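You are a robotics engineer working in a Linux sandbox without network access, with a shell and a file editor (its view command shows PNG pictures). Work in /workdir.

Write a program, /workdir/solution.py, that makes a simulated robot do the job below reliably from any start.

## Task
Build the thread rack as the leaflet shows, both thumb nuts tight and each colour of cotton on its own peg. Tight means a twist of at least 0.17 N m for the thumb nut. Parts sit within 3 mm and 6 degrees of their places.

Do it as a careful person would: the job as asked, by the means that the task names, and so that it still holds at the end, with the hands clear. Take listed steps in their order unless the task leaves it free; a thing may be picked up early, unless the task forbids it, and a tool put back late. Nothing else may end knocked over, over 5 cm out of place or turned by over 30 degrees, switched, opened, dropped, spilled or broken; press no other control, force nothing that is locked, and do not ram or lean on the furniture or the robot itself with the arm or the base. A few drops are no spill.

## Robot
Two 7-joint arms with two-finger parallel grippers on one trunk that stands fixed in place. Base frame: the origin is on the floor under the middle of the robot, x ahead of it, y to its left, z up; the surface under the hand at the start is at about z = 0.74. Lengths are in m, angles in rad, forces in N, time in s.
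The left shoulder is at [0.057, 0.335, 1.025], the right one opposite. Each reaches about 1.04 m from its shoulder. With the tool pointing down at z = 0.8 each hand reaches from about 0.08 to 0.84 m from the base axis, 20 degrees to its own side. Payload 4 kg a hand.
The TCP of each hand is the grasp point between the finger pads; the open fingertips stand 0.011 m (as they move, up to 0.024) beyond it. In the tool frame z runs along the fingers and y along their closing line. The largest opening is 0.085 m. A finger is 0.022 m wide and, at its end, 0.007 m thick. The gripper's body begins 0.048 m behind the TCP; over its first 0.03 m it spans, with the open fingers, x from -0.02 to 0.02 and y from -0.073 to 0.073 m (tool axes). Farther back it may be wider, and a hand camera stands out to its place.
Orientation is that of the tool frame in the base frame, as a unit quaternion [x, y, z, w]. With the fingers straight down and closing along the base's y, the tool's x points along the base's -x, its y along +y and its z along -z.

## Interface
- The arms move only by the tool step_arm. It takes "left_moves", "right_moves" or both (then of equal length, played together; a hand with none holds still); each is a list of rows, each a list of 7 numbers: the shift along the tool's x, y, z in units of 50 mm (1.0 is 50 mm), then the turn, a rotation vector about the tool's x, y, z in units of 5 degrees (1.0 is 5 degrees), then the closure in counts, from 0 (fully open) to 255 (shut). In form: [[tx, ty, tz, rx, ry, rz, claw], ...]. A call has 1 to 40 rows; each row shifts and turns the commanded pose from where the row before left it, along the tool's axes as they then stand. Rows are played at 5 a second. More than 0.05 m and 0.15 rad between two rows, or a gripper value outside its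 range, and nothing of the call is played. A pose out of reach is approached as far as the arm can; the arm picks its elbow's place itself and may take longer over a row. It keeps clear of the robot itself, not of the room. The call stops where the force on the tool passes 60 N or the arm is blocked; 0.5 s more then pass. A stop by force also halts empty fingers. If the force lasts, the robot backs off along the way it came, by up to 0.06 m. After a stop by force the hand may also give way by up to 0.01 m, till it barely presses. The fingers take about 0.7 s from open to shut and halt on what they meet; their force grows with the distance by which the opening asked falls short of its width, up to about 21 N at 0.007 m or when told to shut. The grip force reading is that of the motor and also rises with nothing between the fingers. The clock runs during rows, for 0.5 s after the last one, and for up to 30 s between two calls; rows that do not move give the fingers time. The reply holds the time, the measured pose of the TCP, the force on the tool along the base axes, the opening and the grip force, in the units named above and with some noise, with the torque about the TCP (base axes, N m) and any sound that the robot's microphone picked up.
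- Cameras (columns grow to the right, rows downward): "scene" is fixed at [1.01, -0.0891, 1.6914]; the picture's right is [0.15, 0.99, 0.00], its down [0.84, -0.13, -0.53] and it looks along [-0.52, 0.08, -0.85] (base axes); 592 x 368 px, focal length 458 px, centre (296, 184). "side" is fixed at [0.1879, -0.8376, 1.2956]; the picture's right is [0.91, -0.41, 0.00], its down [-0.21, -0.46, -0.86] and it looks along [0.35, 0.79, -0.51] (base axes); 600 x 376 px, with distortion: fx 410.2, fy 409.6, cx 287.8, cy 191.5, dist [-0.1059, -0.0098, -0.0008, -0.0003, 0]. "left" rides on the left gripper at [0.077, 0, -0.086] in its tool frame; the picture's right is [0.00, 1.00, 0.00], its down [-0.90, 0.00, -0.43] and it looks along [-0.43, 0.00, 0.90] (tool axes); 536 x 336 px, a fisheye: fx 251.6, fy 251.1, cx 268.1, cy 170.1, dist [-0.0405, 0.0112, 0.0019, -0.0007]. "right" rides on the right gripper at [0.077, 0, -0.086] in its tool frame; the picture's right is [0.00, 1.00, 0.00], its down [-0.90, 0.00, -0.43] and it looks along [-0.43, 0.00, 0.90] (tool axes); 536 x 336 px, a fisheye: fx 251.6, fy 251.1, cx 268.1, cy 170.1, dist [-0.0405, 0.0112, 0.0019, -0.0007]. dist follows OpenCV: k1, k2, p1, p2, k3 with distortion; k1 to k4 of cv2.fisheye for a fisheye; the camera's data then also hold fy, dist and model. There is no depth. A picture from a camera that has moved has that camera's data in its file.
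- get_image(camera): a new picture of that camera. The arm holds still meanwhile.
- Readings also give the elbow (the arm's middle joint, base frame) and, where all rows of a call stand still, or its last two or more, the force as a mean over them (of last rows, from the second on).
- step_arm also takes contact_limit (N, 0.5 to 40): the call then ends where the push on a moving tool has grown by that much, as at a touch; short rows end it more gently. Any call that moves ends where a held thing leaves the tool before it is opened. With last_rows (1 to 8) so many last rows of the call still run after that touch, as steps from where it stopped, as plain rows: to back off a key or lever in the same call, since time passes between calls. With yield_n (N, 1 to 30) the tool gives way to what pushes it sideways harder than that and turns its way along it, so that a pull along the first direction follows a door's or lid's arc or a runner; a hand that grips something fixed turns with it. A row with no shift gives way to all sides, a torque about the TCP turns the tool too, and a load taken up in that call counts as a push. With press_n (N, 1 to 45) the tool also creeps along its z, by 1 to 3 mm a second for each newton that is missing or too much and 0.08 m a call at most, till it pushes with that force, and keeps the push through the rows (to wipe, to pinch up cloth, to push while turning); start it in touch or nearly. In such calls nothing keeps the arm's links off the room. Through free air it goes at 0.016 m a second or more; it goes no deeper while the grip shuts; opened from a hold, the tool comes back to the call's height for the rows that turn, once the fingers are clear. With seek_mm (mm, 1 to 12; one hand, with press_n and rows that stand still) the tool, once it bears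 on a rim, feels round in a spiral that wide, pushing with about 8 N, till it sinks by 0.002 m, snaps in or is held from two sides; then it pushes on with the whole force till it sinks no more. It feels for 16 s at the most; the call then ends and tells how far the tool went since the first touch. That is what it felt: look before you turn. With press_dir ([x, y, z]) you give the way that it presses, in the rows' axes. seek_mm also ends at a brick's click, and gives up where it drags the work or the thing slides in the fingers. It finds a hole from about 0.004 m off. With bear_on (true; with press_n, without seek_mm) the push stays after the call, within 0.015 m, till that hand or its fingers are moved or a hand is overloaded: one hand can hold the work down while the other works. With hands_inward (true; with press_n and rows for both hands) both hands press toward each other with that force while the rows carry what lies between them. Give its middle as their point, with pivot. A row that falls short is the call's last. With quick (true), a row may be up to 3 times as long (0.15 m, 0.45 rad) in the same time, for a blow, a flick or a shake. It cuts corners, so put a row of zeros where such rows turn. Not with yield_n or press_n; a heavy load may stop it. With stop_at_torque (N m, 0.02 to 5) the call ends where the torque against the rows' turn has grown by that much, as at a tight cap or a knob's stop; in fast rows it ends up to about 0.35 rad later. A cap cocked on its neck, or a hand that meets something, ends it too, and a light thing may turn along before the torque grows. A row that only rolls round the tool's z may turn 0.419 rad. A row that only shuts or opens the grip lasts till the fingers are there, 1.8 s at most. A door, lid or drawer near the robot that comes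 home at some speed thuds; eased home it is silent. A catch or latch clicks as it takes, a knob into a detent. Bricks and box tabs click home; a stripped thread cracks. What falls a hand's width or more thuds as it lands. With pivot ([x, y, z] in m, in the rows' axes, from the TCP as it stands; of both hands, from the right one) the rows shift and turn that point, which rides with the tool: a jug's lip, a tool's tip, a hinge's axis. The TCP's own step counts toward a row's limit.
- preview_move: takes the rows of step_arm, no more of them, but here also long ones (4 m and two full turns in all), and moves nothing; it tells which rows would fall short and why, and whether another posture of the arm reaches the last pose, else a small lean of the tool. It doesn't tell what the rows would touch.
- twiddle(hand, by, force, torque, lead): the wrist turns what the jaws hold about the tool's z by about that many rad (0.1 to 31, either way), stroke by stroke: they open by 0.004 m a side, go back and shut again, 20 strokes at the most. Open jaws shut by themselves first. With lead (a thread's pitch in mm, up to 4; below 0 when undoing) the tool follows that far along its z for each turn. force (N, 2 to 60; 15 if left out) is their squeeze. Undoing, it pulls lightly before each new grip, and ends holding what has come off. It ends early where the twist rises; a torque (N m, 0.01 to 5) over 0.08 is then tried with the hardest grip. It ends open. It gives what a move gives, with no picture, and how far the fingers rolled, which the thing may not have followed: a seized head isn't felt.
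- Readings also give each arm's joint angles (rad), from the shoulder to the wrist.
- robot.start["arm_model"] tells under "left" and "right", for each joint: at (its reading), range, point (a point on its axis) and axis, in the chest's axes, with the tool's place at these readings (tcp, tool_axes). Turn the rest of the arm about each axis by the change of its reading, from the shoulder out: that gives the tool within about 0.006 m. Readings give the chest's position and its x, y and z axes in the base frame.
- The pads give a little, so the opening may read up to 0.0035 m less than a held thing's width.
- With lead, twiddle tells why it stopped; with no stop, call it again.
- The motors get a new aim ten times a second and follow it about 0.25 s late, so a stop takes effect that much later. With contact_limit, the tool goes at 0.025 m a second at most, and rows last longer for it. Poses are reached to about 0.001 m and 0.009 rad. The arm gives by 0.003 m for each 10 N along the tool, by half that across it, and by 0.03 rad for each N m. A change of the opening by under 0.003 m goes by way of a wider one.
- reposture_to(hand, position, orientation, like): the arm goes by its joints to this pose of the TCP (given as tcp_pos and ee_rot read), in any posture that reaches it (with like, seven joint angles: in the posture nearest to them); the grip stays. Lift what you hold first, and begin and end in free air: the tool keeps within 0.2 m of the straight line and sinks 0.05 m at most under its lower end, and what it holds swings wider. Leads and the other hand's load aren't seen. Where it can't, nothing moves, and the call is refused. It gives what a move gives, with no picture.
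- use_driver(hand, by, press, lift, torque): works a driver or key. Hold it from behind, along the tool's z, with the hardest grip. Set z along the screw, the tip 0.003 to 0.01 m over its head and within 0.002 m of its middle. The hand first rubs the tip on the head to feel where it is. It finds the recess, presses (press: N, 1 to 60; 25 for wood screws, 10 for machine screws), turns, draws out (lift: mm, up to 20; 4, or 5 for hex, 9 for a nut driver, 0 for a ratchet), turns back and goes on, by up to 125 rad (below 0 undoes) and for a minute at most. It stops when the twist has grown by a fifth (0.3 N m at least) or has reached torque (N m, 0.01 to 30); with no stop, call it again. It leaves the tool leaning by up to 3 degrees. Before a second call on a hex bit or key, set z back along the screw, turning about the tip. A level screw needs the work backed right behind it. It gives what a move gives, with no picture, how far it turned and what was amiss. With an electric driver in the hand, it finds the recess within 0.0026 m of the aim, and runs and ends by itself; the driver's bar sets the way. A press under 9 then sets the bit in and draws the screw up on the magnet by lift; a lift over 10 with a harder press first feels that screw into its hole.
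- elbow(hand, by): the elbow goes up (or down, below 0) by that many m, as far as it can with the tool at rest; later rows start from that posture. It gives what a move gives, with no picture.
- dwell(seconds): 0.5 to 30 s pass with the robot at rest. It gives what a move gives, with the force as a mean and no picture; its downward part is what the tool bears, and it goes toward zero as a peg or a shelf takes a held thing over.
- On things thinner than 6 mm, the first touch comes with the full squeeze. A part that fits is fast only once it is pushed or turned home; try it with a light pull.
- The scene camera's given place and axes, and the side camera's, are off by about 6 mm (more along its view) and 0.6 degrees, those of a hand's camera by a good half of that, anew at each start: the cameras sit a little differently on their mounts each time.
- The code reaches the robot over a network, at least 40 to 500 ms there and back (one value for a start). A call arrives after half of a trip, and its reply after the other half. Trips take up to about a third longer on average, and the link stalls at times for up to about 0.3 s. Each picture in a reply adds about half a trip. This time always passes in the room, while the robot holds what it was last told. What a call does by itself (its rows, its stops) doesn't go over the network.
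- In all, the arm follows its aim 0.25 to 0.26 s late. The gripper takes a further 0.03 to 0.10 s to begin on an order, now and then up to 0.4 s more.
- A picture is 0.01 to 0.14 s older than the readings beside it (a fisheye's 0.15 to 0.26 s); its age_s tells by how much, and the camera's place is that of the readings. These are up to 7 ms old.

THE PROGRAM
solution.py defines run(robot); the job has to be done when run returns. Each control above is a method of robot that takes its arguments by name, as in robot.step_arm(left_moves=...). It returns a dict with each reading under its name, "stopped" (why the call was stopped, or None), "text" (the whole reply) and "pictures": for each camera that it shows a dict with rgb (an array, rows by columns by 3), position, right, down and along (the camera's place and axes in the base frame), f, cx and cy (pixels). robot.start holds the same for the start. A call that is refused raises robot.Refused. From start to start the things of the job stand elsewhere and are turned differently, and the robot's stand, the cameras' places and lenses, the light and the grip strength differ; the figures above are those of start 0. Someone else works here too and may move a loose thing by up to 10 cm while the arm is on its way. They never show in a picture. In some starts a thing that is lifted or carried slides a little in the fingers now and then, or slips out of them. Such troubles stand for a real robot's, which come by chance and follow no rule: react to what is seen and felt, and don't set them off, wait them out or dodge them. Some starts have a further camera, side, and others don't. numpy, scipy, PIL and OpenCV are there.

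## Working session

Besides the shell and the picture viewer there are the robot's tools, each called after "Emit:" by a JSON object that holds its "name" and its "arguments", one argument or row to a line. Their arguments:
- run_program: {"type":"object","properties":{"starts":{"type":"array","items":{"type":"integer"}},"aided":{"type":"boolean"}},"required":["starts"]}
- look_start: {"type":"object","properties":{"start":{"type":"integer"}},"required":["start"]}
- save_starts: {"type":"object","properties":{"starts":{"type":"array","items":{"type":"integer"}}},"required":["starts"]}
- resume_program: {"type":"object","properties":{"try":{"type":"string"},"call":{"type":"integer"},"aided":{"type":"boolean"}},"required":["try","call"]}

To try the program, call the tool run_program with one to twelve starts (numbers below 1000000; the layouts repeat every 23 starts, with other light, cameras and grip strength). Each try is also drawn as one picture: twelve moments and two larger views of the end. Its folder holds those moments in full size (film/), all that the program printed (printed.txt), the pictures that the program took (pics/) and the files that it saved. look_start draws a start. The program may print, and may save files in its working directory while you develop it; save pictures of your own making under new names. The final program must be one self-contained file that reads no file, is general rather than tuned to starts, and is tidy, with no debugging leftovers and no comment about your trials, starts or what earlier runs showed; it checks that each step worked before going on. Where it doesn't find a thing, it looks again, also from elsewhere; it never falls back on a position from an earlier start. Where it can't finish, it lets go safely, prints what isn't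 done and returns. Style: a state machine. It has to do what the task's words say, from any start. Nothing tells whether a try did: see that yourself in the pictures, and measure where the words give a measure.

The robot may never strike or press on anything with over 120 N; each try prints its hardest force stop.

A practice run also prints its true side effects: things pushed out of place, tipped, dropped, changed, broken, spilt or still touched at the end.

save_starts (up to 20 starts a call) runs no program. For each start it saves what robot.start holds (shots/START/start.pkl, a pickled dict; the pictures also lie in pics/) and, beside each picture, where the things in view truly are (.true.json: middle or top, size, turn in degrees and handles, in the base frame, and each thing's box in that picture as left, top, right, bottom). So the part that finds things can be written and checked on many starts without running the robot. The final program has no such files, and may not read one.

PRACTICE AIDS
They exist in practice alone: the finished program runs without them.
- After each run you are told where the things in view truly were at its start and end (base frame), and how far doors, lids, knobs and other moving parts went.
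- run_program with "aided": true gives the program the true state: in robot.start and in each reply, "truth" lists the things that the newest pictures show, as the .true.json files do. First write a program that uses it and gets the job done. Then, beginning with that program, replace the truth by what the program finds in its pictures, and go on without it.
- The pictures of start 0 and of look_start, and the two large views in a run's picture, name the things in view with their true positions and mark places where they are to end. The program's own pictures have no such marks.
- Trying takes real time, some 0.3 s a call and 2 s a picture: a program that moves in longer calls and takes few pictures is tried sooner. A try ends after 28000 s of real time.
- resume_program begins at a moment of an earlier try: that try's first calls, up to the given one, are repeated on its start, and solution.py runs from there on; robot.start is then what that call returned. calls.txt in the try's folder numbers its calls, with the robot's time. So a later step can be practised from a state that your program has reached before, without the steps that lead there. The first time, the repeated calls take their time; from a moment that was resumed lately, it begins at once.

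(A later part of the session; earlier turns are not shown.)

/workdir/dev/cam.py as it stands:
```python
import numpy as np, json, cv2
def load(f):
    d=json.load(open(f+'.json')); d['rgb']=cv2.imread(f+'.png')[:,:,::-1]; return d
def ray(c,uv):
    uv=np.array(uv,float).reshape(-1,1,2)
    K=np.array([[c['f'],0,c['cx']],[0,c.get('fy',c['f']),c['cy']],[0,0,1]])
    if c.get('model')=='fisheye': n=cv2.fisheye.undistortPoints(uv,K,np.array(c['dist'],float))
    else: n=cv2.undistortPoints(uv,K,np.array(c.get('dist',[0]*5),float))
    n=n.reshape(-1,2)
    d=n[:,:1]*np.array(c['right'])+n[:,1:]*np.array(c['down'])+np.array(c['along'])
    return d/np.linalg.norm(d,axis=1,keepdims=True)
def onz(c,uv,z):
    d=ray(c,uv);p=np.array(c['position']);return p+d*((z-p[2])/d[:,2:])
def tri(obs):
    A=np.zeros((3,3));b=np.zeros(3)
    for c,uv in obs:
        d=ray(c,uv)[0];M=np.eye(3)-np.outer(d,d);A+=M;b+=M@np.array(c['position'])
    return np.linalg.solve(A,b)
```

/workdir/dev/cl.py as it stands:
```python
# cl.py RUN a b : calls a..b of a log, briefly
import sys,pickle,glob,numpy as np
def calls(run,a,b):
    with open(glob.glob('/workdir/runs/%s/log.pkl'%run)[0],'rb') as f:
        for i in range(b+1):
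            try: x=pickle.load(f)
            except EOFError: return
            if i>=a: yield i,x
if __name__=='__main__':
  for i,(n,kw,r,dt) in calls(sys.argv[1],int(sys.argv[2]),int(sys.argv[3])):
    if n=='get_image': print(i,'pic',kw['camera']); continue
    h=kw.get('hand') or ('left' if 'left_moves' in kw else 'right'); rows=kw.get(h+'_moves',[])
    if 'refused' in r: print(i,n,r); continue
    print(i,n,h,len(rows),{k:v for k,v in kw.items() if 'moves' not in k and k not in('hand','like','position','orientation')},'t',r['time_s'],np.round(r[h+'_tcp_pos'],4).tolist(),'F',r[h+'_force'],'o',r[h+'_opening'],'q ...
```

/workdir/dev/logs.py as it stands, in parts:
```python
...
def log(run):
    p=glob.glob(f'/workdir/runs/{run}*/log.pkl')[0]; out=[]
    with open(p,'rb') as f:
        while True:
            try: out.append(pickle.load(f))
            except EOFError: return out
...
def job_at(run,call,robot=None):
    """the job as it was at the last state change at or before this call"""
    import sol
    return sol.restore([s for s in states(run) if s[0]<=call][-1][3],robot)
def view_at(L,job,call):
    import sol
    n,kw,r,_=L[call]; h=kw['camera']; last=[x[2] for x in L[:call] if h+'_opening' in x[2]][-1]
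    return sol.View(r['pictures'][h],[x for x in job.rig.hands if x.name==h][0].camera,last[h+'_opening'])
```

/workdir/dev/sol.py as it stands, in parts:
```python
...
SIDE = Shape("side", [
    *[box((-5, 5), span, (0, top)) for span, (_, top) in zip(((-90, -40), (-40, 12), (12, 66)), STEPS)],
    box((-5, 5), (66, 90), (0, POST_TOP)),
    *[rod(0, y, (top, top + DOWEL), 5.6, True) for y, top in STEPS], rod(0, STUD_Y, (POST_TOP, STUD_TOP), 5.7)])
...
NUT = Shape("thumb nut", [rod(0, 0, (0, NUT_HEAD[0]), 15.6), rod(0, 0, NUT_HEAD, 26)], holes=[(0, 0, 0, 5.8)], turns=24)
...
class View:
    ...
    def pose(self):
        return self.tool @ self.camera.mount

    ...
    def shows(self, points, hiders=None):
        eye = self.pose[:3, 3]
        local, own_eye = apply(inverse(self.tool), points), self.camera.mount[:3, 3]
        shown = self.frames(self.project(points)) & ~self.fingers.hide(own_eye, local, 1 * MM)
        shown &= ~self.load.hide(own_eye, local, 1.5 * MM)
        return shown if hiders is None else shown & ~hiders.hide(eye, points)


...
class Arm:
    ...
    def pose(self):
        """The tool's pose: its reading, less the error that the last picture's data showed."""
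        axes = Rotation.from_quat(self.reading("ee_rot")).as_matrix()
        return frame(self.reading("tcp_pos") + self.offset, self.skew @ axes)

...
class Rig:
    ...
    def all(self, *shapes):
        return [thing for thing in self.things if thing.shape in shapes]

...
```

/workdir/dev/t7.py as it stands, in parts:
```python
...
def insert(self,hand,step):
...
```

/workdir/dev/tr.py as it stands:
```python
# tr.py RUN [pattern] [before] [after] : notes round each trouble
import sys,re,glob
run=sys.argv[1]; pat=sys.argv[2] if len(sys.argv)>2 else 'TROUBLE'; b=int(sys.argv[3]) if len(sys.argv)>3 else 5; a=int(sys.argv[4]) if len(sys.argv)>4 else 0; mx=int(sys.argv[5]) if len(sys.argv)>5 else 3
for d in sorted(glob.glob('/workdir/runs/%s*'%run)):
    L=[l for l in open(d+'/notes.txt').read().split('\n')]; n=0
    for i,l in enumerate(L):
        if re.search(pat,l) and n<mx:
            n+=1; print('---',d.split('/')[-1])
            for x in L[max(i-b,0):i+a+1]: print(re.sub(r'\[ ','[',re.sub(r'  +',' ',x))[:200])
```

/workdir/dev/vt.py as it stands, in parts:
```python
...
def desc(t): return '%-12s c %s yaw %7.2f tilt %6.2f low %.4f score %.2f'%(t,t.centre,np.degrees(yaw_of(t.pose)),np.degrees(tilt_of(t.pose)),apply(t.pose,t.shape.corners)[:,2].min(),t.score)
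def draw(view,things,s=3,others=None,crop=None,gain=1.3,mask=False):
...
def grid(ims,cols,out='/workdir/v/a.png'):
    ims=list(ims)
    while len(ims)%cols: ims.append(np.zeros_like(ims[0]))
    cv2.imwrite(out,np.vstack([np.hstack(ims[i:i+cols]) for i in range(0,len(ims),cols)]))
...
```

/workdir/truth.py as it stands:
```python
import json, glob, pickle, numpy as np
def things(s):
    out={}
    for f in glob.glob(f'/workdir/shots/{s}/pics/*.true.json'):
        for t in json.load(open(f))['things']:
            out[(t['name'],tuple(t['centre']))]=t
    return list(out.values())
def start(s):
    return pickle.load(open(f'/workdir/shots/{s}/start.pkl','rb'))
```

```bash
cd /workdir && python3 dev/cl.py 019_start39 116 122 -t | cut -c1-520; python3 dev/cl.py 019_start39 270 284 -t | cut -c1-400 | head -20;  grep -v "refit\|astray\|locate\|confirm" runs/019_start39/notes.txt | cut -c1-200 | sed 's/  */ /g' | sed -n 40,100p
```

```text
116 step_arm right 3 {} t 227.9 [1.0065, -0.14, 0.9244] F [1.0, 0.2, -0.5] o 0.0337 q [0.16, 1.3, -0.41, 0.81, 2.34, 0.51, -2.08]  |
117 pic right
118 step_arm right 9 {'contact_limit': 4} t 230.6 [1.0057, -0.1408, 0.884] F [-0.5, -0.2, 0.4] o 0.0337 q [0.15, 1.36, -0.42, 0.8, 2.45, 0.53, -2.17]  |
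119 step_arm right 3 {'contact_limit': 4} t 231.9 [1.0059, -0.142, 0.8855] F [0.0, 0.4, 0.8] o 0.0337 q [0.15, 1.36, -0.42, 0.8, 2.45, 0.53, -2.17]  |
120 step_arm right 1 {} t 233.1 [1.0058, -0.1419, 0.8853] F [0.4, -0.3, 0.2] o 0.0249 q [0.15, 1.36, -0.42, 0.8, 2.45, 0.53, -2.17]  |
121 step_arm right 8 {} t 235.3 [1.0056, -0.1425, 0.9259] F [-0.1, -0.4, -1.4] o 0.01 q [0.15, 1.29, -0.42, 0.82, 2.36, 0.51, -2.09]  |heard: thud, thud
122 step_arm right 18 {} t 239.9 [0.8645, -0.1431, 1.0119] F [-0.6, -0.4, -0.7] o 0.01 q [-0.31, 1.05, -1.1, 1.1, 1.03, 0.56, -0.18]  |
270 pic right
271 step_arm right 16 {} t 497.4 [1.0413, -0.1223, 0.9796] F [0.6, 0.5, 0.2] o 0.0351 q [0.22, 1.29, 0.12, 0.65, 0.34, -0.26, -0.49]  |heard: thud, thud, thud
272 step_arm right 5 {} t 499.1 [1.0504, -0.1093, 0.948] F [-0.5, -0.1, 0.2] o 0.0351 q [0.23, 1.41, 0.18, 0.55, 0.28, -0.33, -0.43]  |
273 pic right
274 step_arm right 5 {} t 501.0 [1.0503, -0.1103, 0.9229] F [0.0, 0.4, -0.2] o 0.0351 q [0.23, 1.46, 0.18, 0.53, 0.24, -0.35, -0.41]  |
275 step_arm right 9 {'contact_limit': 4} t 503.4 [1.0495, -0.1106, 0.8824] F [-0.4, -0.2, 0.3] o 0.0351 q [0.23, 1.53, 0.19, 0.47, 0.2, -0.38, -0.37]  |
276 step_arm right 1 {} t 504.5 [1.0495, -0.1107, 0.8823] F [0.3, -0.4, -0.1] o 0.0263 q [0.23, 1.53, 0.19, 0.47, 0.2, -0.37, -0.37]  |
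277 step_arm right 8 {} t 506.8 [1.0505, -0.1111, 0.9232] F [-0.6, 0.1, -0.7] o 0.0263 q [0.23, 1.46, 0.18, 0.53, 0.25, -0.35, -0.4]  |
278 pic right
279 step_arm right 10 {} t 509.8 [0.7532, -0.0548, 0.9689] F [0.5, 0.1, -0.7] o 0.0263 q [0.14, 0.94, 0.07, 1.71, 0.82, -1.16, -0.4]  |
280 step_arm right 8 {} t 512.0 [0.7015, -0.0505, 0.9157] F [0.2, -0.1, 0.0] o 0.0263 q [0.11, 1.03, 0.05, 1.81, 0.87, -1.31, -0.26]  |
281 pic right
282 step_arm right 23 {'contact_limit': 2.5} t 516.3 [0.7013, -0.0499, 0.8763] F [1.1, 0.2, 0.8] o 0.0263 q [0.12, 1.12, 0.06, 1.78, 0.85, -1.36, -0.22] stopped in row 16 (right hand): the force on the tool changed by as much as was asked; the commanded pose now  |stopped in row 16 (right hand): the force on the tool changed by as much as was asked; the commanded pose now lies on the row's line, a
283 step_arm right 1 {} t 517.4 [0.7013, -0.0499, 0.8761] F [-0.1, 0.4, -0.4] o 0.0344 q [0.12, 1.12, 0.06, 1.78, 0.85, -1.36, -0.22]  |
284 step_arm right 7 {} t 519.5 [0.7008, -0.0499, 0.916] F [-0.9, -0.3, 0.4] o 0.0344 q [0.11, 1.02, 0.05, 1.81, 0.87, -1.31, -0.26]  |
 506.8 c278 p126 hold side firm 0.46 86 [ 0.1 0.1 -0.4 0.2 -0. 0.1] loose 0.47 87 [-0.3 0.3 -0.7 0.6 -0.3 -0. ]
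 506.8 c278 p126 == stop_over left side cpu 114
 512.0 c281 p127 hold side firm 0.43 86 [ 0. 0.2 -0.5 0.2 -0. 0. ] loose 0.47 86 [-0.7 0.2 -0.1 0.3 -0.3 0.1]
 516.3 c282 p127 lower stopped in row 16 (right hand) [-0.3 -0.3 0.5 0. 0.1 -0. ] [1.1 0.2 0.8] [-2. -6. 0.]
 521.1 c286 p128 == plan left side cpu 115
 521.1 c286 p128 plan left side right 1.46 pitch 30.00 grip [ 0. 14.6 91.7] from [636. -18.1 830.5] stop None
 521.1 c286 p128 == pick left side cpu 115
 531.6 c290 p129 down None [-0.7 -0.1 0.4 -0.2 0. -0.2] [-0.3 -0.7 -0.2]
 532.8 c291 p129 shut 9.90 [-0. 0.3 -0.4]
 535.1 c293 p130 hold side firm 0.54 96 [ 0.2 0.4 0. 0.3 -0.1 0.1] loose 0.57 91 [ 0.2 0.4 0.3 0.3 -0.8 0.1]
 535.1 c293 p130 == place left side cpu 115
 539.4 c296 p131 hold side firm 0.63 94 [-0.1 0.3 -0.1 0.1 -0.1 0.1] loose 0.63 96 [ 0.1 0.3 0. 0.1 -0.6 0. ]
 541.5 c298 p132 hold side firm 0.64 94 [-0.1 0.3 -0.1 0.1 -0.1 0.1] loose 0.65 95 [-0.3 0.3 0.5 0.1 -0.5 0.1]
 546.7 c301 p133 hold side firm 0.64 96 [-0.1 0.2 -0.1 -0.1 -0. 0. ] loose 0.64 96 [-0.2 0.2 0.2 -0.1 -0.3 0. ]
 546.7 c301 p133 PECK left side 0 [ 0. -3.] -> [ 0.4 -2.9 4. 0.6 -2.7 12.3] free [ 0.6 -0.2 -0.8]
 550.6 c304 p134 hold side firm 0.62 96 [-0.1 0.1 -0.1 -0.3 -0.1 -0. ] loose 0.63 96 [-0.4 0.1 0.6 -0.3 -0.6 -0. ]
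 550.6 c304 p134 PECK left side 1 [0. 0.5] -> [ 0.5 -0.7 3.3 -0. -0.7 4.8] free [-0.6 0.4 -1.5]
 553.0 c306 p135 hold side firm 0.61 97 [-0. 0.1 -0. -0.3 -0.1 -0. ] loose 0.63 96 [-0.3 0.1 0.5 -0.3 -0.7 -0. ]
 553.0 c306 p135 HOME left side [ 1. -0.1 0.1 0.4 -0.1 -0.5] [-0.6 0.7 1.8]
 553.0 c306 p135 == check left side cpu 115
 556.4 c309 p136 == choose left side cpu 115
 556.4 c309 p136 == plan right side cpu 115
 556.4 c309 p136 TROUBLE no right side is in sight
 556.4 c309 p136 == search_all right side cpu 115
 627.1 c366 p164 found side 1 []
 627.1 c366 p164 == choose right side cpu 136
 627.1 c366 p164 == plan right side cpu 136
 627.1 c366 p164 TROUBLE no right side is in sight
 627.1 c366 p164 == search_all right side cpu 136
 714.6 c423 p192 found side 1 [(0.31, [405, 365, 834], 5)]
 714.6 c423 p192 == choose right side cpu 157
 714.6 c423 p192 == plan right side cpu 157
 714.6 c423 p192 plan right side left 4.38 pitch 35.84 grip [ -7.2 78. 147.4] from [405.5 365.7 835. ] stop None
 714.6 c423 p192 == pick right side cpu 157
 745.2 c427 p193 TROUBLE the side is not where it was
 745.2 c427 p193 == search_near right side cpu 158
 762.2 c441 p200 found side 1 []
 762.2 c441 p200 == search_all right side cpu 163
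 839.0 c498 p228 found side 1 []
 839.0 c498 p228 == choose right side cpu 191
 839.0 c498 p228 == plan right side cpu 191
 839.0 c498 p228 TROUBLE no right side is in sight
 839.0 c498 p228 == search_all right side cpu 191
 934.5 c555 p256 found side 1 []
 934.5 c555 p256 == choose right side cpu 215
 934.5 c555 p256 == plan right side cpu 215
 934.5 c555 p256 TROUBLE no right side is in sight
 934.5 c555 p256 == search_all right side cpu 215
1028.1 c612 p284 found side 1 []
1028.1 c612 p284 == choose right side cpu 244
1028.1 c612 p284 == plan right side cpu 244
1028.1 c612 p284 TROUBLE no right side is in sight
1028.1 c612 p284 == search_all right side cpu 244
1124.6 c669 p312 found side 1 []
1124.6 c669 p312 == choose right side cpu 277
1124.6 c669 p312 == plan right side cpu 277
1124.6 c669 p312 TROUBLE no right side is in sight
1124.6 c669 p312 == search_all right side cpu 277
1224.8 c726 p340 found side 1 []
1224.8 c726 p340 == choose right side cpu 308
1224.8 c726 p340 == plan right side cpu 308
```

```bash
cd /workdir && python3 build.py --log --nosol >/dev/null; cat > /tmp/a.py <<'E'
import sys; sys.path.insert(0,'/workdir/dev')
from vt import *
from logs import *
L=log('019_start39'); job=job_at('019_start39',118)
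pics=[i for i,x in enumerate(L) if x[0]=='get_image' and 116<=i<=135]
print(pics)
ims=[]
for i in pics[:4]:
    v=view_at(L,job,i); ims.append(draw(v,job.rig.all(SIDE),s=1.5,others=job.rig.things))
grid(ims,2)
E
python3 /tmp/a.py; ls runs/019_start39 runs/019_start39/film | head -40
```

```text
[117, 123, 125, 127, 129, 131, 133, 135]
runs/019_start39:
calls.txt
film
film.png
log.pkl
notes.txt
pics
printed.txt
solution.py
states.pkl

runs/019_start39/film:
00_0s.png
01_42s.png
02_96s.png
03_148s.png
04_216s.png
05_299s.png
06_408s.png
07_587s.png
08_822s.png
09_1017s.png
10_1221s.png
11_1356s.png
```

View /workdir/v/a.png

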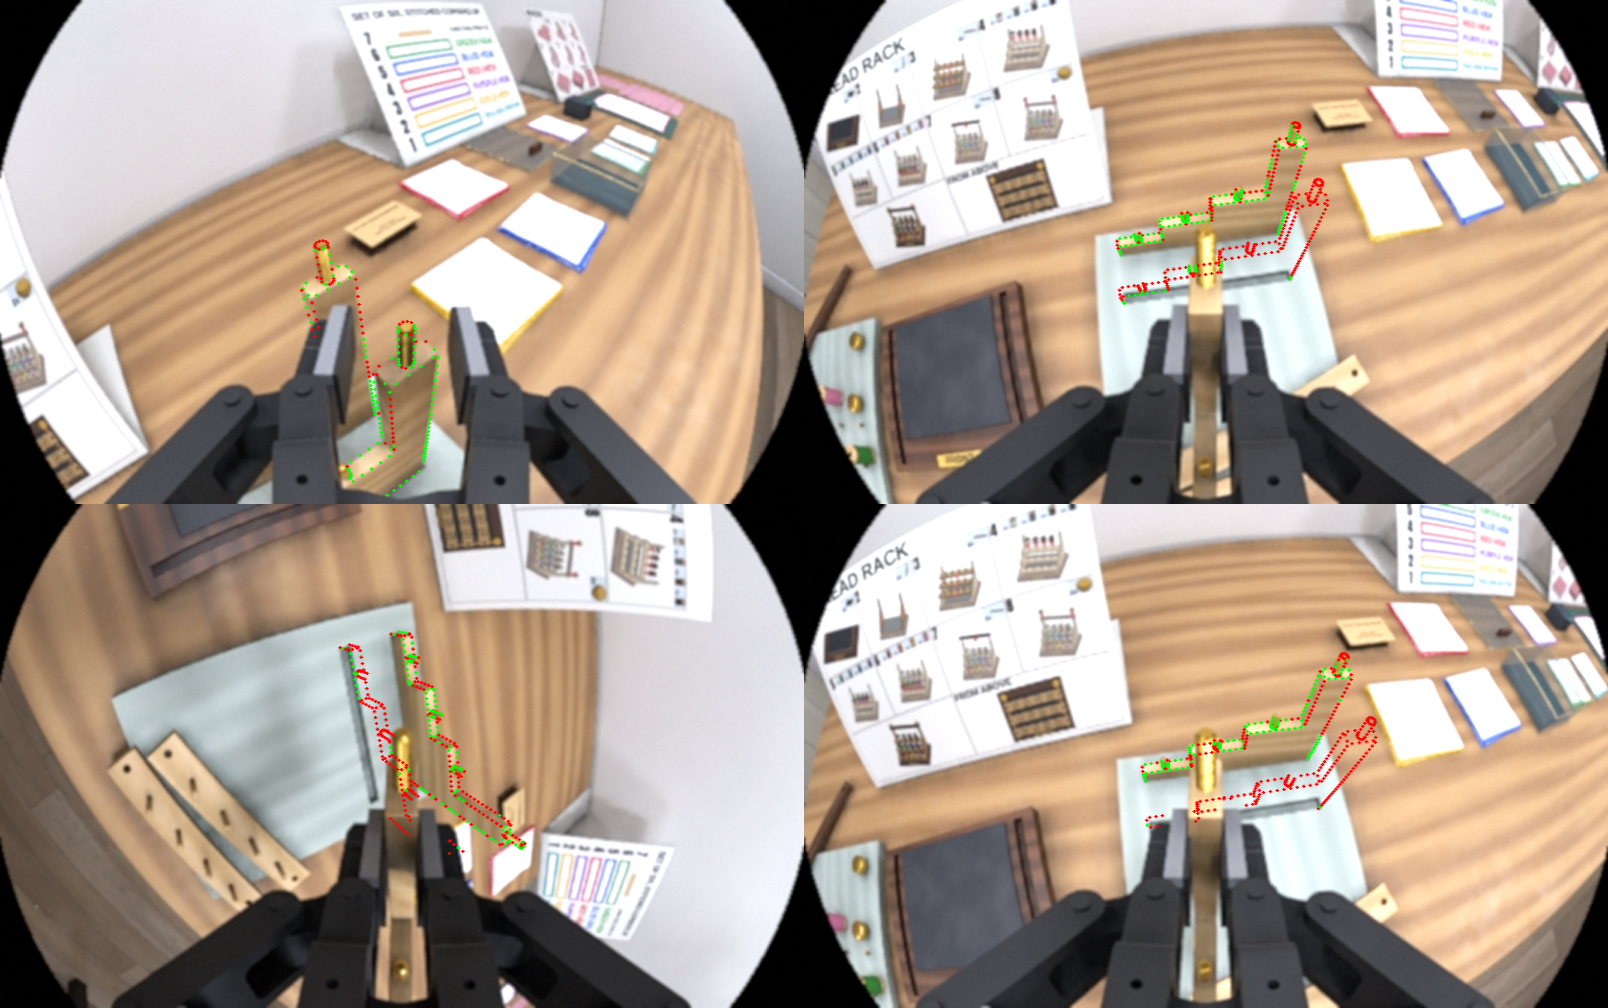

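View /workdir/runs/019_start39/film/04_216s.png

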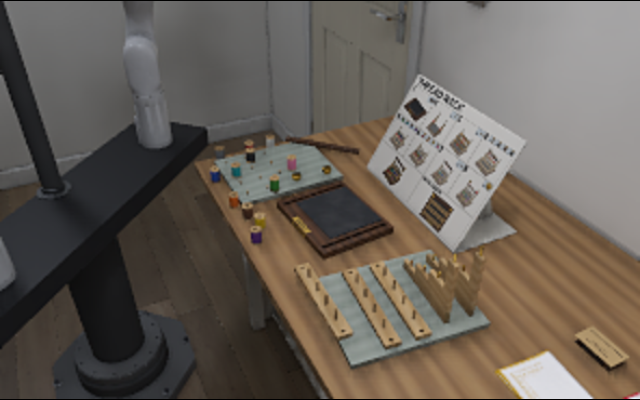

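```bash
cd /workdir; python3 dev/tr.py 019_start23 "TROUBLE the thumb nut could not" 7 6 2; python3 dev/tr.py 019_start35 "could not be grasped" 7 6 1;  python3 dev/tr.py 019_start24 "could not be grasped" 7 7 1
```

```text
--- 019_start23
1082.3 c639 p227 confirm thumb nut 0.35 0.46 35 [-0.2 0.7 -0. -0. 0. 14.9]
1082.3 c639 p227 == plan right thumb nut cpu 91
1082.3 c639 p227 plan right thumb nut left 4.97 pitch 25.46 grip [-9. 5.2 27.3] from [482.1 389.1 756.7] stop None
1082.3 c639 p227 == pick right thumb nut cpu 92
1084.5 c641 p228 confirm thumb nut 0.40 0.42 35 [-1.3 0.8 0. -0. -0. 0.2]
1087.1 c642 p228 down None [-0.2 -0. -0.3 0.1 0.1 0.2] [0.3 -0.3 0. ]
1088.5 c643 p228 shut 0.00 [-0.2 2. 4. ]
1091.7 c645 p228 TROUBLE the thumb nut could not be grasped
1091.7 c645 p228 == search_near right thumb nut cpu 92
1106.0 c659 p235 found thumb nut 1 []
1106.0 c659 p235 == search_all right thumb nut cpu 97
1176.8 c719 p263 found thumb nut 1 [(0.42, [484, 383, 758], 14)]
1176.8 c719 p263 == choose right thumb nut cpu 104
1176.8 c719 p263 == plan right thumb nut cpu 104
--- 019_start23
1192.9 c723 p264 confirm thumb nut 0.23 0.36 33 [1.5 -2.1 0. 0. 0. -10.3]
1192.9 c723 p264 == plan right thumb nut cpu 105
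1192.9 c723 p264 plan right thumb nut left 4.63 pitch 20.64 grip [3.3 3.3 29.6] from [485.7 381.3 758.1] stop None
1192.9 c723 p264 == pick right thumb nut cpu 105
1195.1 c725 p265 confirm thumb nut 0.35 0.34 33 [0.1 -0.2 -0. -0. 0. -0. ]
1197.6 c726 p265 down None [0.3 -0.5 -0.2 -0.1 -0.1 -0. ] [0.2 0.1 0. ]
1198.8 c727 p265 shut 0.00 [0. 2.2 5.3]
1202.3 c729 p265 TROUBLE the thumb nut could not be grasped
1202.3 c729 p265 == search_near right thumb nut cpu 105
1215.1 c743 p272 found thumb nut 1 []
1215.1 c743 p272 == search_all right thumb nut cpu 112
1285.6 c801 p300 found thumb nut 1 []
1285.6 c801 p300 == choose right thumb nut cpu 121
1285.6 c801 p300 == plan right thumb nut cpu 121
--- 019_start35
 812.6 c514 p192 == choose tie bar cpu 65
 812.6 c514 p192 == plan tie bar cpu 65
 812.6 c514 p192 plan tie bar right 3.15 pitch 0.00 grip [22. 0. 27.4] from [500.1 -144.2 761. ] stop None
 812.6 c514 p192 == pick tie bar cpu 65
 819.8 c516 p193 confirm tie bar 0.73 0.73 109 [-0.2 0. 0. -0. 0. -0.1]
 822.6 c517 p193 down stopped in row 9 (right hand): the force on the tool changed by as much as was asked; the commanded pose now lies on the row's line, as far along as the tool got [0.3 0. -5.7 0.3
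 822.6 c517 p193 shut 30.50 [-0.1 1. 1.8]
 825.4 c519 p193 TROUBLE the tie bar could not be grasped
 825.4 c519 p193 == search_near tie bar cpu 65
 840.8 c534 p200 confirm thumb nut 0.46 0.46 155 [-0.1 0.1 -0. -0. 0. 0. ]
 840.8 c534 p200 found tie bar 1 [(0.75, [470, -149, 761], 0)]
 840.8 c534 p200 == choose tie bar cpu 66
 840.8 c534 p200 == plan tie bar cpu 66
 840.8 c534 p200 plan tie bar right 3.26 pitch 0.00 grip [-22. 0. 27.4] from [470.2 -149.4 761. ] stop None
--- 019_start24
 527.7 c295 p113 == plan white reel cpu 55
 527.7 c295 p113 plan white reel right 1.61 pitch 15.00 grip [0.7 2.5 37.8] from [367.3 137.6 776. ] stop None
 527.7 c295 p113 == pick white reel cpu 56
 532.5 c298 p114 confirm white reel 0.41 0.41 83 [-0.3 -0.6 0. 0. -0. -0. ]
 535.1 c299 p114 down None [-0.8 1.3 2. -0. -0. -0.3] [-0.4 0.1 0. ]
 536.5 c300 p114 homed [1.3 -1.6 -2.4 -0.2 -0.1 0.2] [-0.5 -0.7 0.3]
 536.5 c300 p114 shut 34.40 [-0.5 -0.7 0.3]
 539.3 c302 p114 TROUBLE the white reel could not be grasped
 539.3 c302 p114 == search_near white reel cpu 56
 553.7 c316 p121 confirm blue reel 0.66 0.67 367 [-0.4 -1. -0. 0. -0. -0. ]
 553.7 c316 p121 confirm brown reel 0.75 0.75 310 [-0.3 -0.7 -0. 0. -0. 0. ]
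 553.7 c316 p121 confirm teal reel 0.59 0.59 411 [-0.4 -0.7 -0. 0. -0. -0. ]
 553.7 c316 p121 confirm grey reel 0.67 0.67 364 [-0.4 -0.8 0. -0. -0. -0. ]
 553.7 c316 p121 confirm orange reel 0.65 0.65 374 [-0.1 -0.3 -0. 0. -0. 0. ]
 553.7 c316 p121 confirm pink reel 0.58 0.58 391 [0.1 -0.2 0. 0. 0. 0. ]
```

```bash
cd /workdir && python3 dev/tr.py 019_start23 "found thumb nut" 0 0 9; python3 dev/tr.py 019_start23 "plan right thumb nut left" 0 6 1; cat > /tmp/a.py <<'E'
import sys; sys.path.insert(0,'/workdir/dev')
from vt import *
from logs import *
L=log('019_start23'); job=job_at('019_start23',638)
nut=[t for t in job.rig.all(NUT) if not t.placed]; print([desc(t) for t in nut])
c=nut[0].centre
ims=[]; 
cand=[]
for i,x in enumerate(L):
    if x[0]=='get_image' and i<802:
        v=view_at(L,job,i); d=np.linalg.norm(v.pose[:3,3]-c)
        if v.shows(c[None])[0] and d<0.3: cand.append((i,d,v))
print([(i,round(d,2)) for i,d,v in cand])
for i,d,v in [x for x in cand if x[0]<110][:4]+[x for x in cand if 630<x[0]<660][:6]+[x for x in cand if x[0]>720][:5]:
    im=draw(v,[],s=4,crop=(c,38)); cv2.putText(im,str(i),(5,20),0,0.7,(0,0,255),2); ims.append(im)
grid(ims,5)
E
python3 /tmp/a.py
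```

```text
--- 019_start23
 170.2 c107 p50 found thumb nut 2 [(0.52, [632, 106, 748], 0), (0.4, [480, 384, 759], 37)]
--- 019_start23
 190.7 c111 p52 found thumb nut 1 [(0.37, [480, 386, 756], 50)]
--- 019_start23
1106.0 c659 p235 found thumb nut 1 []
--- 019_start23
1176.8 c719 p263 found thumb nut 1 [(0.42, [484, 383, 758], 14)]
--- 019_start23
1215.1 c743 p272 found thumb nut 1 []
--- 019_start23
1285.6 c801 p300 found thumb nut 1 []
--- 019_start23
1362.8 c863 p328 found thumb nut 1 []
--- 019_start23
1437.9 c923 p356 found thumb nut 1 []
--- 019_start23
1514.2 c984 p384 found thumb nut 1 []
--- 019_start23
1074.9 c634 p225 plan right thumb nut left 4.94 pitch 25.46 grip [-9. 5.2 27.3] from [479.8 384.5 756.7] stop None
1074.9 c634 p225 == pick right thumb nut cpu 90
1080.1 c637 p226 confirm thumb nut 0.10 0.41 35 [2.6 3.9 -0. -0. -0. 16.2]
1080.1 c637 p226 == plan right thumb nut cpu 90
1080.1 c637 p226 plan right thumb nut left 4.95 pitch 25.46 grip [-9. 5.2 27.3] from [482.4 388.4 756.7] stop None
1080.1 c637 p226 == pick right thumb nut cpu 91
1082.3 c639 p227 confirm thumb nut 0.35 0.46 35 [-0.2 0.7 -0. -0. 0. 14.9]
['thumb nut    c [0.4824 0.3884 0.7567] yaw   15.64 tilt  50.76 low 0.7452 score 0.37']
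[(105, np.float64(0.28)), (107, np.float64(0.26)), (109, np.float64(0.27)), (111, np.float64(0.27)), (263, np.float64(0.2)), (267, np.float64(0.2)), (275, np.float64(0.28)), (277, np.float64(0.29)), (286, np.float64(0.18)), (290, np.float64(0.18)), (366, np.float64(0.22)), (370, np.float64(0.22)), (637, np.float64(0.17)), (639, np.float64(0.17)), (641, np.float64(0.17)), (647, np.float64(0.27)), (649, np.float64(0.27)), (651, np.float64(0.28)), (653, np.float64(0.27)), (655, np.float64(0.27)), (657, np.float64(0.29)), (708, np.float64(0.28)), (710, np.float64(0.29)), (723, np.float64(0.17)), (725, np.float64(0.17)), (731, np.float64(0.27)), (733, np.float64(0.27)), (735, np.float64(0.28)), (737, np.float64(0.27)), (743, np.float64(0.28)), (784, np.float64(0.28)), (786, np.float64(0.28))]
```

View /workdir/v/a.png

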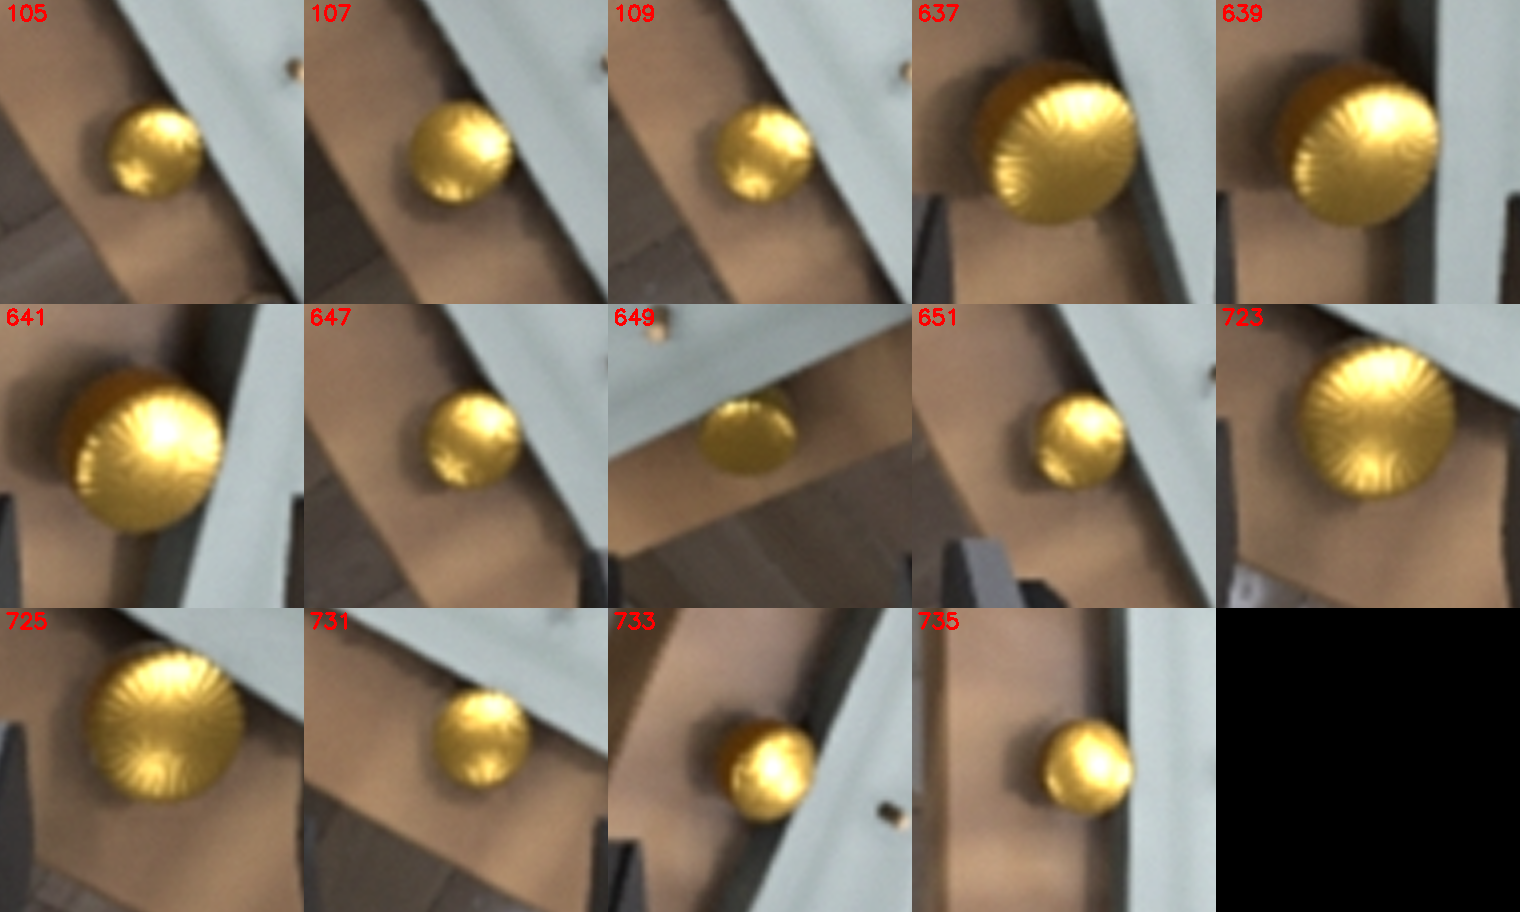

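```bash
cd /workdir && grep -h "found thumb nut" runs/01[789]*/notes.txt /dev/null -H | sed 's/runs\///; s/\/notes.txt//' | cut -c1-150 | head -50; cat src/34_finding.py
```

```text
017_start0: 215.0 c108 p50 found thumb nut 2 [(0.49, [631, 106, 748], 0), (0.37, [480, 387, 760], 3)]
017_start0:1422.4 c710 p286 found thumb nut 1 []
017_start0:1511.6 c767 p314 found thumb nut 1 []
017_start1: 171.2 c107 p50 found thumb nut 2 [(0.61, [256, 194, 748], 0), (0.6, [480, 86, 748], 0)]
017_start1: 897.8 c543 p212 found thumb nut 1 [(0.51, [238, 219, 750], 8)]
017_start1: 943.7 c577 p227 found thumb nut 1 []
017_start1:1019.4 c636 p255 found thumb nut 1 []
017_start1:1680.2 c1228 p309 found thumb nut 1 []
017_start1:1750.1 c1285 p337 found thumb nut 1 []
017_start1:1819.3 c1342 p365 found thumb nut 1 []
017_start1:1897.5 c1406 p391 found thumb nut 1 []
017_start1:1974.5 c1467 p419 found thumb nut 1 []
017_start1:2049.0 c1524 p447 found thumb nut 1 []
017_start1:2120.6 c1581 p475 found thumb nut 1 []
017_start1:2197.4 c1644 p500 found thumb nut 1 []
017_start3: 160.9 c107 p50 found thumb nut 2 [(0.64, [278, -180, 764], 0), (0.59, [549, -385, 749], 3)]
017_start7: 216.7 c107 p50 found thumb nut 2 [(0.59, [600, -111, 748], 0), (0.59, [461, -46, 748], 0)]
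018_start10: 198.8 c107 p50 found thumb nut 2 [(0.61, [663, -433, 748], 0)]
018_start11: 201.2 c129 p60 found thumb nut 2 [(0.65, [479, 348, 764], 0), (0.6, [350, 297, 748], 179)]
018_start13: 159.5 c107 p50 found thumb nut 2 [(0.72, [477, 321, 764], 0), (0.59, [446, 16, 764], 0)]
018_start13: 645.3 c376 p149 found thumb nut 1 [(0.65, [763, -135, 748], 179)]
018_start14: 194.6 c107 p50 found thumb nut 2 [(0.51, [587, 383, 764], 0), (0.47, [387, 457, 748], 0)]
018_start15: 200.3 c107 p50 found thumb nut 2 [(0.7, [401, 128, 764], 0), (0.54, [511, -16, 748], 11)]
018_start15:1210.1 c565 p199 found thumb nut 1 []
018_start15:1303.4 c622 p227 found thumb nut 1 []
018_start15:1393.5 c679 p255 found thumb nut 1 []
018_start15:1494.9 c736 p283 found thumb nut 1 []
018_start15:1590.5 c795 p310 found thumb nut 1 [(0.44, [1240, -125, 753], 132)]
018_start16: 176.5 c107 p50 found thumb nut 2 [(0.71, [630, 302, 764], 0), (0.66, [563, 242, 764], 0)]
018_start2: 207.0 c107 p50 found thumb nut 2 [(0.63, [463, 409, 763], 2), (0.61, [443, 207, 764], 0)]
018_start2:1096.6 c469 p161 found thumb nut 1 []
018_start2:1192.3 c526 p189 found thumb nut 1 []
018_start2:1286.4 c583 p217 found thumb nut 1 []
018_start2:1384.6 c640 p245 found thumb nut 1 []
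018_start2:1483.6 c699 p273 found thumb nut 1 []
018_start20: 165.2 c107 p50 found thumb nut 2 [(0.58, [373, 133, 748], 0), (0.5, [545, 511, 748], 0)]
018_start22: 166.3 c107 p50 found thumb nut 2 [(0.63, [437, 218, 764], 0), (0.51, [791, 136, 748], 0)]
018_start4: 172.8 c107 p50 found thumb nut 2 [(0.51, [537, -13, 755], 132), (0.43, [793, 79, 748], 0)]
018_start5: 185.9 c109 p50 found thumb nut 2 [(0.67, [570, 472, 748], 179), (0.63, [520, 328, 764], 0)]
018_start9: 175.0 c107 p50 found thumb nut 2 [(0.52, [417, 88, 764], 0), (0.48, [338, 331, 748], 0)]
019_start23: 170.2 c107 p50 found thumb nut 2 [(0.52, [632, 106, 748], 0), (0.4, [480, 384, 759], 37)]
019_start23: 190.7 c111 p52 found thumb nut 1 [(0.37, [480, 386, 756], 50)]
019_start23:1106.0 c659 p235 found thumb nut 1 []
019_start23:1176.8 c719 p263 found thumb nut 1 [(0.42, [484, 383, 758], 14)]
019_start23:1215.1 c743 p272 found thumb nut 1 []
019_start23:1285.6 c801 p300 found thumb nut 1 []
019_start23:1362.8 c863 p328 found thumb nut 1 []
019_start23:1437.9 c923 p356 found thumb nut 1 []
019_start23:1514.2 c984 p384 found thumb nut 1 []
019_start23:1591.5 c1043 p412 found thumb nut 1 []


def overlap(one, other, share=0.04):
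    """Whether two things would stand in the same place."""
    if np.linalg.norm(one.centre - other.centre) > one.shape.size + other.shape.size:
        return False
    if len(one.shape.core) > len(other.shape.core):
        one, other = other, one
    inside = apply(inverse(other.pose) @ one.pose, one.shape.core)
    return np.mean(other.shape.body.distance(as_balls(inside)) < 0) > share


def behind(thing, other):
    x, _, z = apply(inverse(other.pose), thing.centre)
    return other.shape is LEAFLET and abs(x) < 0.21 and z < 5 * MM


def best_of(candidates, count, known, least):
    """The best candidates that stand clear of one another and of the known things."""
    chosen = []
    for candidate in sorted(candidates, key=lambda thing: -thing.score):
        if len(chosen) < count and candidate.score >= least \
                and not any(overlap(candidate, other) for other in [*known, *chosen]):
            chosen.append(candidate)
    return chosen


def find_layout(views):
    """The leaflet, the base, the boards and the sides in their slots, as far as distant views show them."""
    sweep, found = Sweep(views, box((120, 1150), (-1000, 1000), (0, 1)), 4 * MM), []
    for shape, count in ((LEAFLET, 1), (BASE, 1), (BOARD, 2)):
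        candidates = [fit(thing, views, found, LEVEL, (6, 4, 3))
                      for thing in sweep.propose(shape, RESTS[shape][0], 5 * count)]
        found += best_of(candidates, count, found, 0.38)
    if found:
        adjust(found, views, found, (4, 3, 2))
    slots = [board.pose @ end @ level_frame((x * MM, 0, 6 * MM), yaw) for board in found if board.shape is BOARD
             for end in BOARD.symmetries for x in KIT_SLOTS for yaw in (0, np.pi)]
    return found + best_of([fit(Thing(SIDE, pose), views, found, LEVEL, (4, 3, 2)) for pose in slots], 2, [], 0.3)


def area_round(points, margin):
    """The smallest level rectangle round the points, widened by the margin, with its x the long way."""
    centre, size, degrees = cv2.minAreaRect(np.asarray(points)[:, :2].astype(np.float32, order="C"))
    pose = level_frame([*centre, TABLE + 0.02], np.radians(degrees) + (size[1] > size[0]) * np.pi / 2)
    return Solid(pose, np.array([max(size) / 2 + margin, min(size) / 2 + margin, 0.1]))


def raster(area, spacing):
    """Points that cover the area, row by row to and fro."""
    xs, ys = (np.linspace(-half, half, 2 + int(2 * half / spacing)) for half in area.half[:2])
    return apply(area.pose, [(x, y, 0) for row, x in enumerate(xs) for y in (ys[::-1] if row % 2 else ys)])


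def views_on(point, views, count):
    """The views that show the point best."""
    def remoteness(view):
        pixel = view.project(point)
        if not view.frames(pixel, 12) or not view.free[int(pixel[1]), int(pixel[0])]:
            return np.inf
        return np.linalg.norm(view.pose[:3, 3] - point)

    return [view for view in sorted(views, key=remoteness)[:count] if remoteness(view) < np.inf]


def underside(thing, others):
    """The thing's gap to whatever could bear it, the table included; below 0 where it cuts into something."""
    points = apply(thing.pose, np.vstack([thing.shape.corners, thing.shape.edges[:, :3]]))
    near = Solids([solid for other in others if other is not thing and other.shape is not LEAFLET for solid in other.solids])
    return min(points[:, 2].min() - TABLE, near.distance(as_balls(points)).min())


def settle(thing, views, others):
    """Sets the thing squarely on the table, a board or the base, if the pictures bear that out as well."""
    up = thing.pose[2, :3]
    square = np.round(up) if thing.shape.turns < 24 or abs(up[2]) > 0.5 else unit(up * [1, 1, 0])
    if up @ square < np.cos(0.2) or np.linalg.norm(square) > 1.01:
        return thing
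    level = Thing(thing.shape, thing.pose)
    nudge([level], level.centre, np.r_[0, 0, 0, np.cross(thing.pose[:3, :3] @ square, Z)])
    heights = TABLE + np.array([*LEVELS, 6] if thing.shape is SIDE else LEVELS) * MM
    lowest = apply(level.pose, thing.shape.corners)[:, 2].min()
    height = heights[np.argmin(np.abs(heights - lowest))]
    if abs(height - lowest) < 4.5 * MM:
        level.pose = thing.shape.resting(level.pose, height)
        fit(level, views, [other for other in others if other is not thing], LEVEL, (2, 2))
        if level.score > thing.score - 0.04 - 0.015 * max(height - lowest, 0) / MM:
            thing.pose, thing.score = level.pose, level.score
    return thing


def is_doubtful(thing, views):
    """Whether a loose thing lies askew, suits the pictures poorly or has hardly been seen from near by."""
    near = [view for view in views_on(thing.centre, views, 3) if np.linalg.norm(view.pose[:3, 3] - thing.centre) < 0.4]
    return thing.score < 0.5 or len(near) < 3 or abs(np.sin(2 * tilt_of(thing.pose))) * thing.shape.size > 4 * MM


def hollow(nut, views, others):
    """From 1 where the nut's hole shows dark as it should to -1 where it does not; 0 where it faces away."""
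    contrasts = []
    for view in views:
        hole, collar = (colours_of(nut, np.c_[radius * MM * AROUND, np.tile(-Z, (16, 1))], view, others)
                        for radius in (1, 5.5))
        if len(hole) and len(collar):
            contrasts.append(np.median(collar) - np.median(hole))
    return np.clip(np.median(contrasts) / 0.2 - 1, -1, 1) if contrasts else 0.0


def tumbled(nut, views, others):
    """The nut in the attitude that suits the pictures best: its outline alone says little about that."""
    trials = [Thing(NUT, frame(nut.centre) @ attitude @ frame(-NUT.middle))
              for attitude in orientations(np.arange(5) * np.pi / 5, 8, 1)]
    best = max((fit(trial, views, others, reaches=(3, 2)) for trial in [*trials, Thing(NUT, nut.pose)]),
               key=lambda trial: trial.score + 0.2 * hollow(trial, views, others))
    return settle(fit(best, views, others, reaches=(2, 2)), views, others)


def mark_slots(things):
    """Gives the board in which the sides stand its slots."""
    for board, side in itertools.product(things, repeat=2):
        x, y, _ = apply(inverse(board.pose), side.centre)
        if board.shape is BOARD and side.shape is SIDE and abs(x) < 0.15 and abs(y) < 0.02:
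            board.shape, board.pose = SLOTTED, board.pose @ BOARD.symmetries[int(x < 0)]


def find_pins(views, known):
    """The pins on one half of the board that has no slots."""
    return best_of([fit(Thing(PINS, board.pose @ end), views_on(apply(board.pose @ end, PINS.middle), views, 8), known, LEVEL, (2,))
                    for board in known if board.shape is BOARD for end in BOARD.symmetries], 1, [], 0.3)


def round_about(thing):
    """Guesses for a thing that may only have been nudged: as it was, and leaning either way if it is a side."""
    leans = (0, -0.09, 0.09, -0.18, 0.18, -0.27, 0.27) if thing.shape is SIDE else (0,)
    return [Thing(thing.shape, thing.pose @ turn(lean * Y)) for lean in leans]


def find(shape, count, sweep, known, guesses, doubtful):
    """Up to so many things of this shape; the guesses and the likelier ways of lying are tried first."""
    def proposals(rest):
        fresh = (thing for thing in sweep.propose(shape, rest, 30 + 5 * count)
                 if not any(overlap(thing, other, 0.25) or behind(thing, other) for other in known + sure))
        return itertools.islice(fresh, 4 + count - len(sure))

    candidates, sure = [], []
    for index, rest in enumerate(RESTS[shape]):
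        for thing in [*guesses * (index == 0), *proposals(rest)]:
            views = views_on(thing.centre, sweep.views, 6)
            if fit(thing, views, known, reaches=(4, 2)).score < 0.3 or not looks_right(thing, views, known):
                continue
            if shape is not NUT:
                candidates.append(settle(fit(thing, views, known, reaches=(3, 2)), views, known))
            elif not any(overlap(thing, other) for other in candidates):
                candidates.append(tumbled(thing, views, known))
        candidates = [thing for thing in candidates if abs(underside(thing, known)) < 3.5 * MM
                      and not any(behind(thing, other) for other in known)]
        sure = best_of(candidates, count, known, 0.42 if shape is NUT else 0.52)
        if len(sure) == count:
            break
    return best_of(candidates, count, known, 0.3) if doubtful else sure
```

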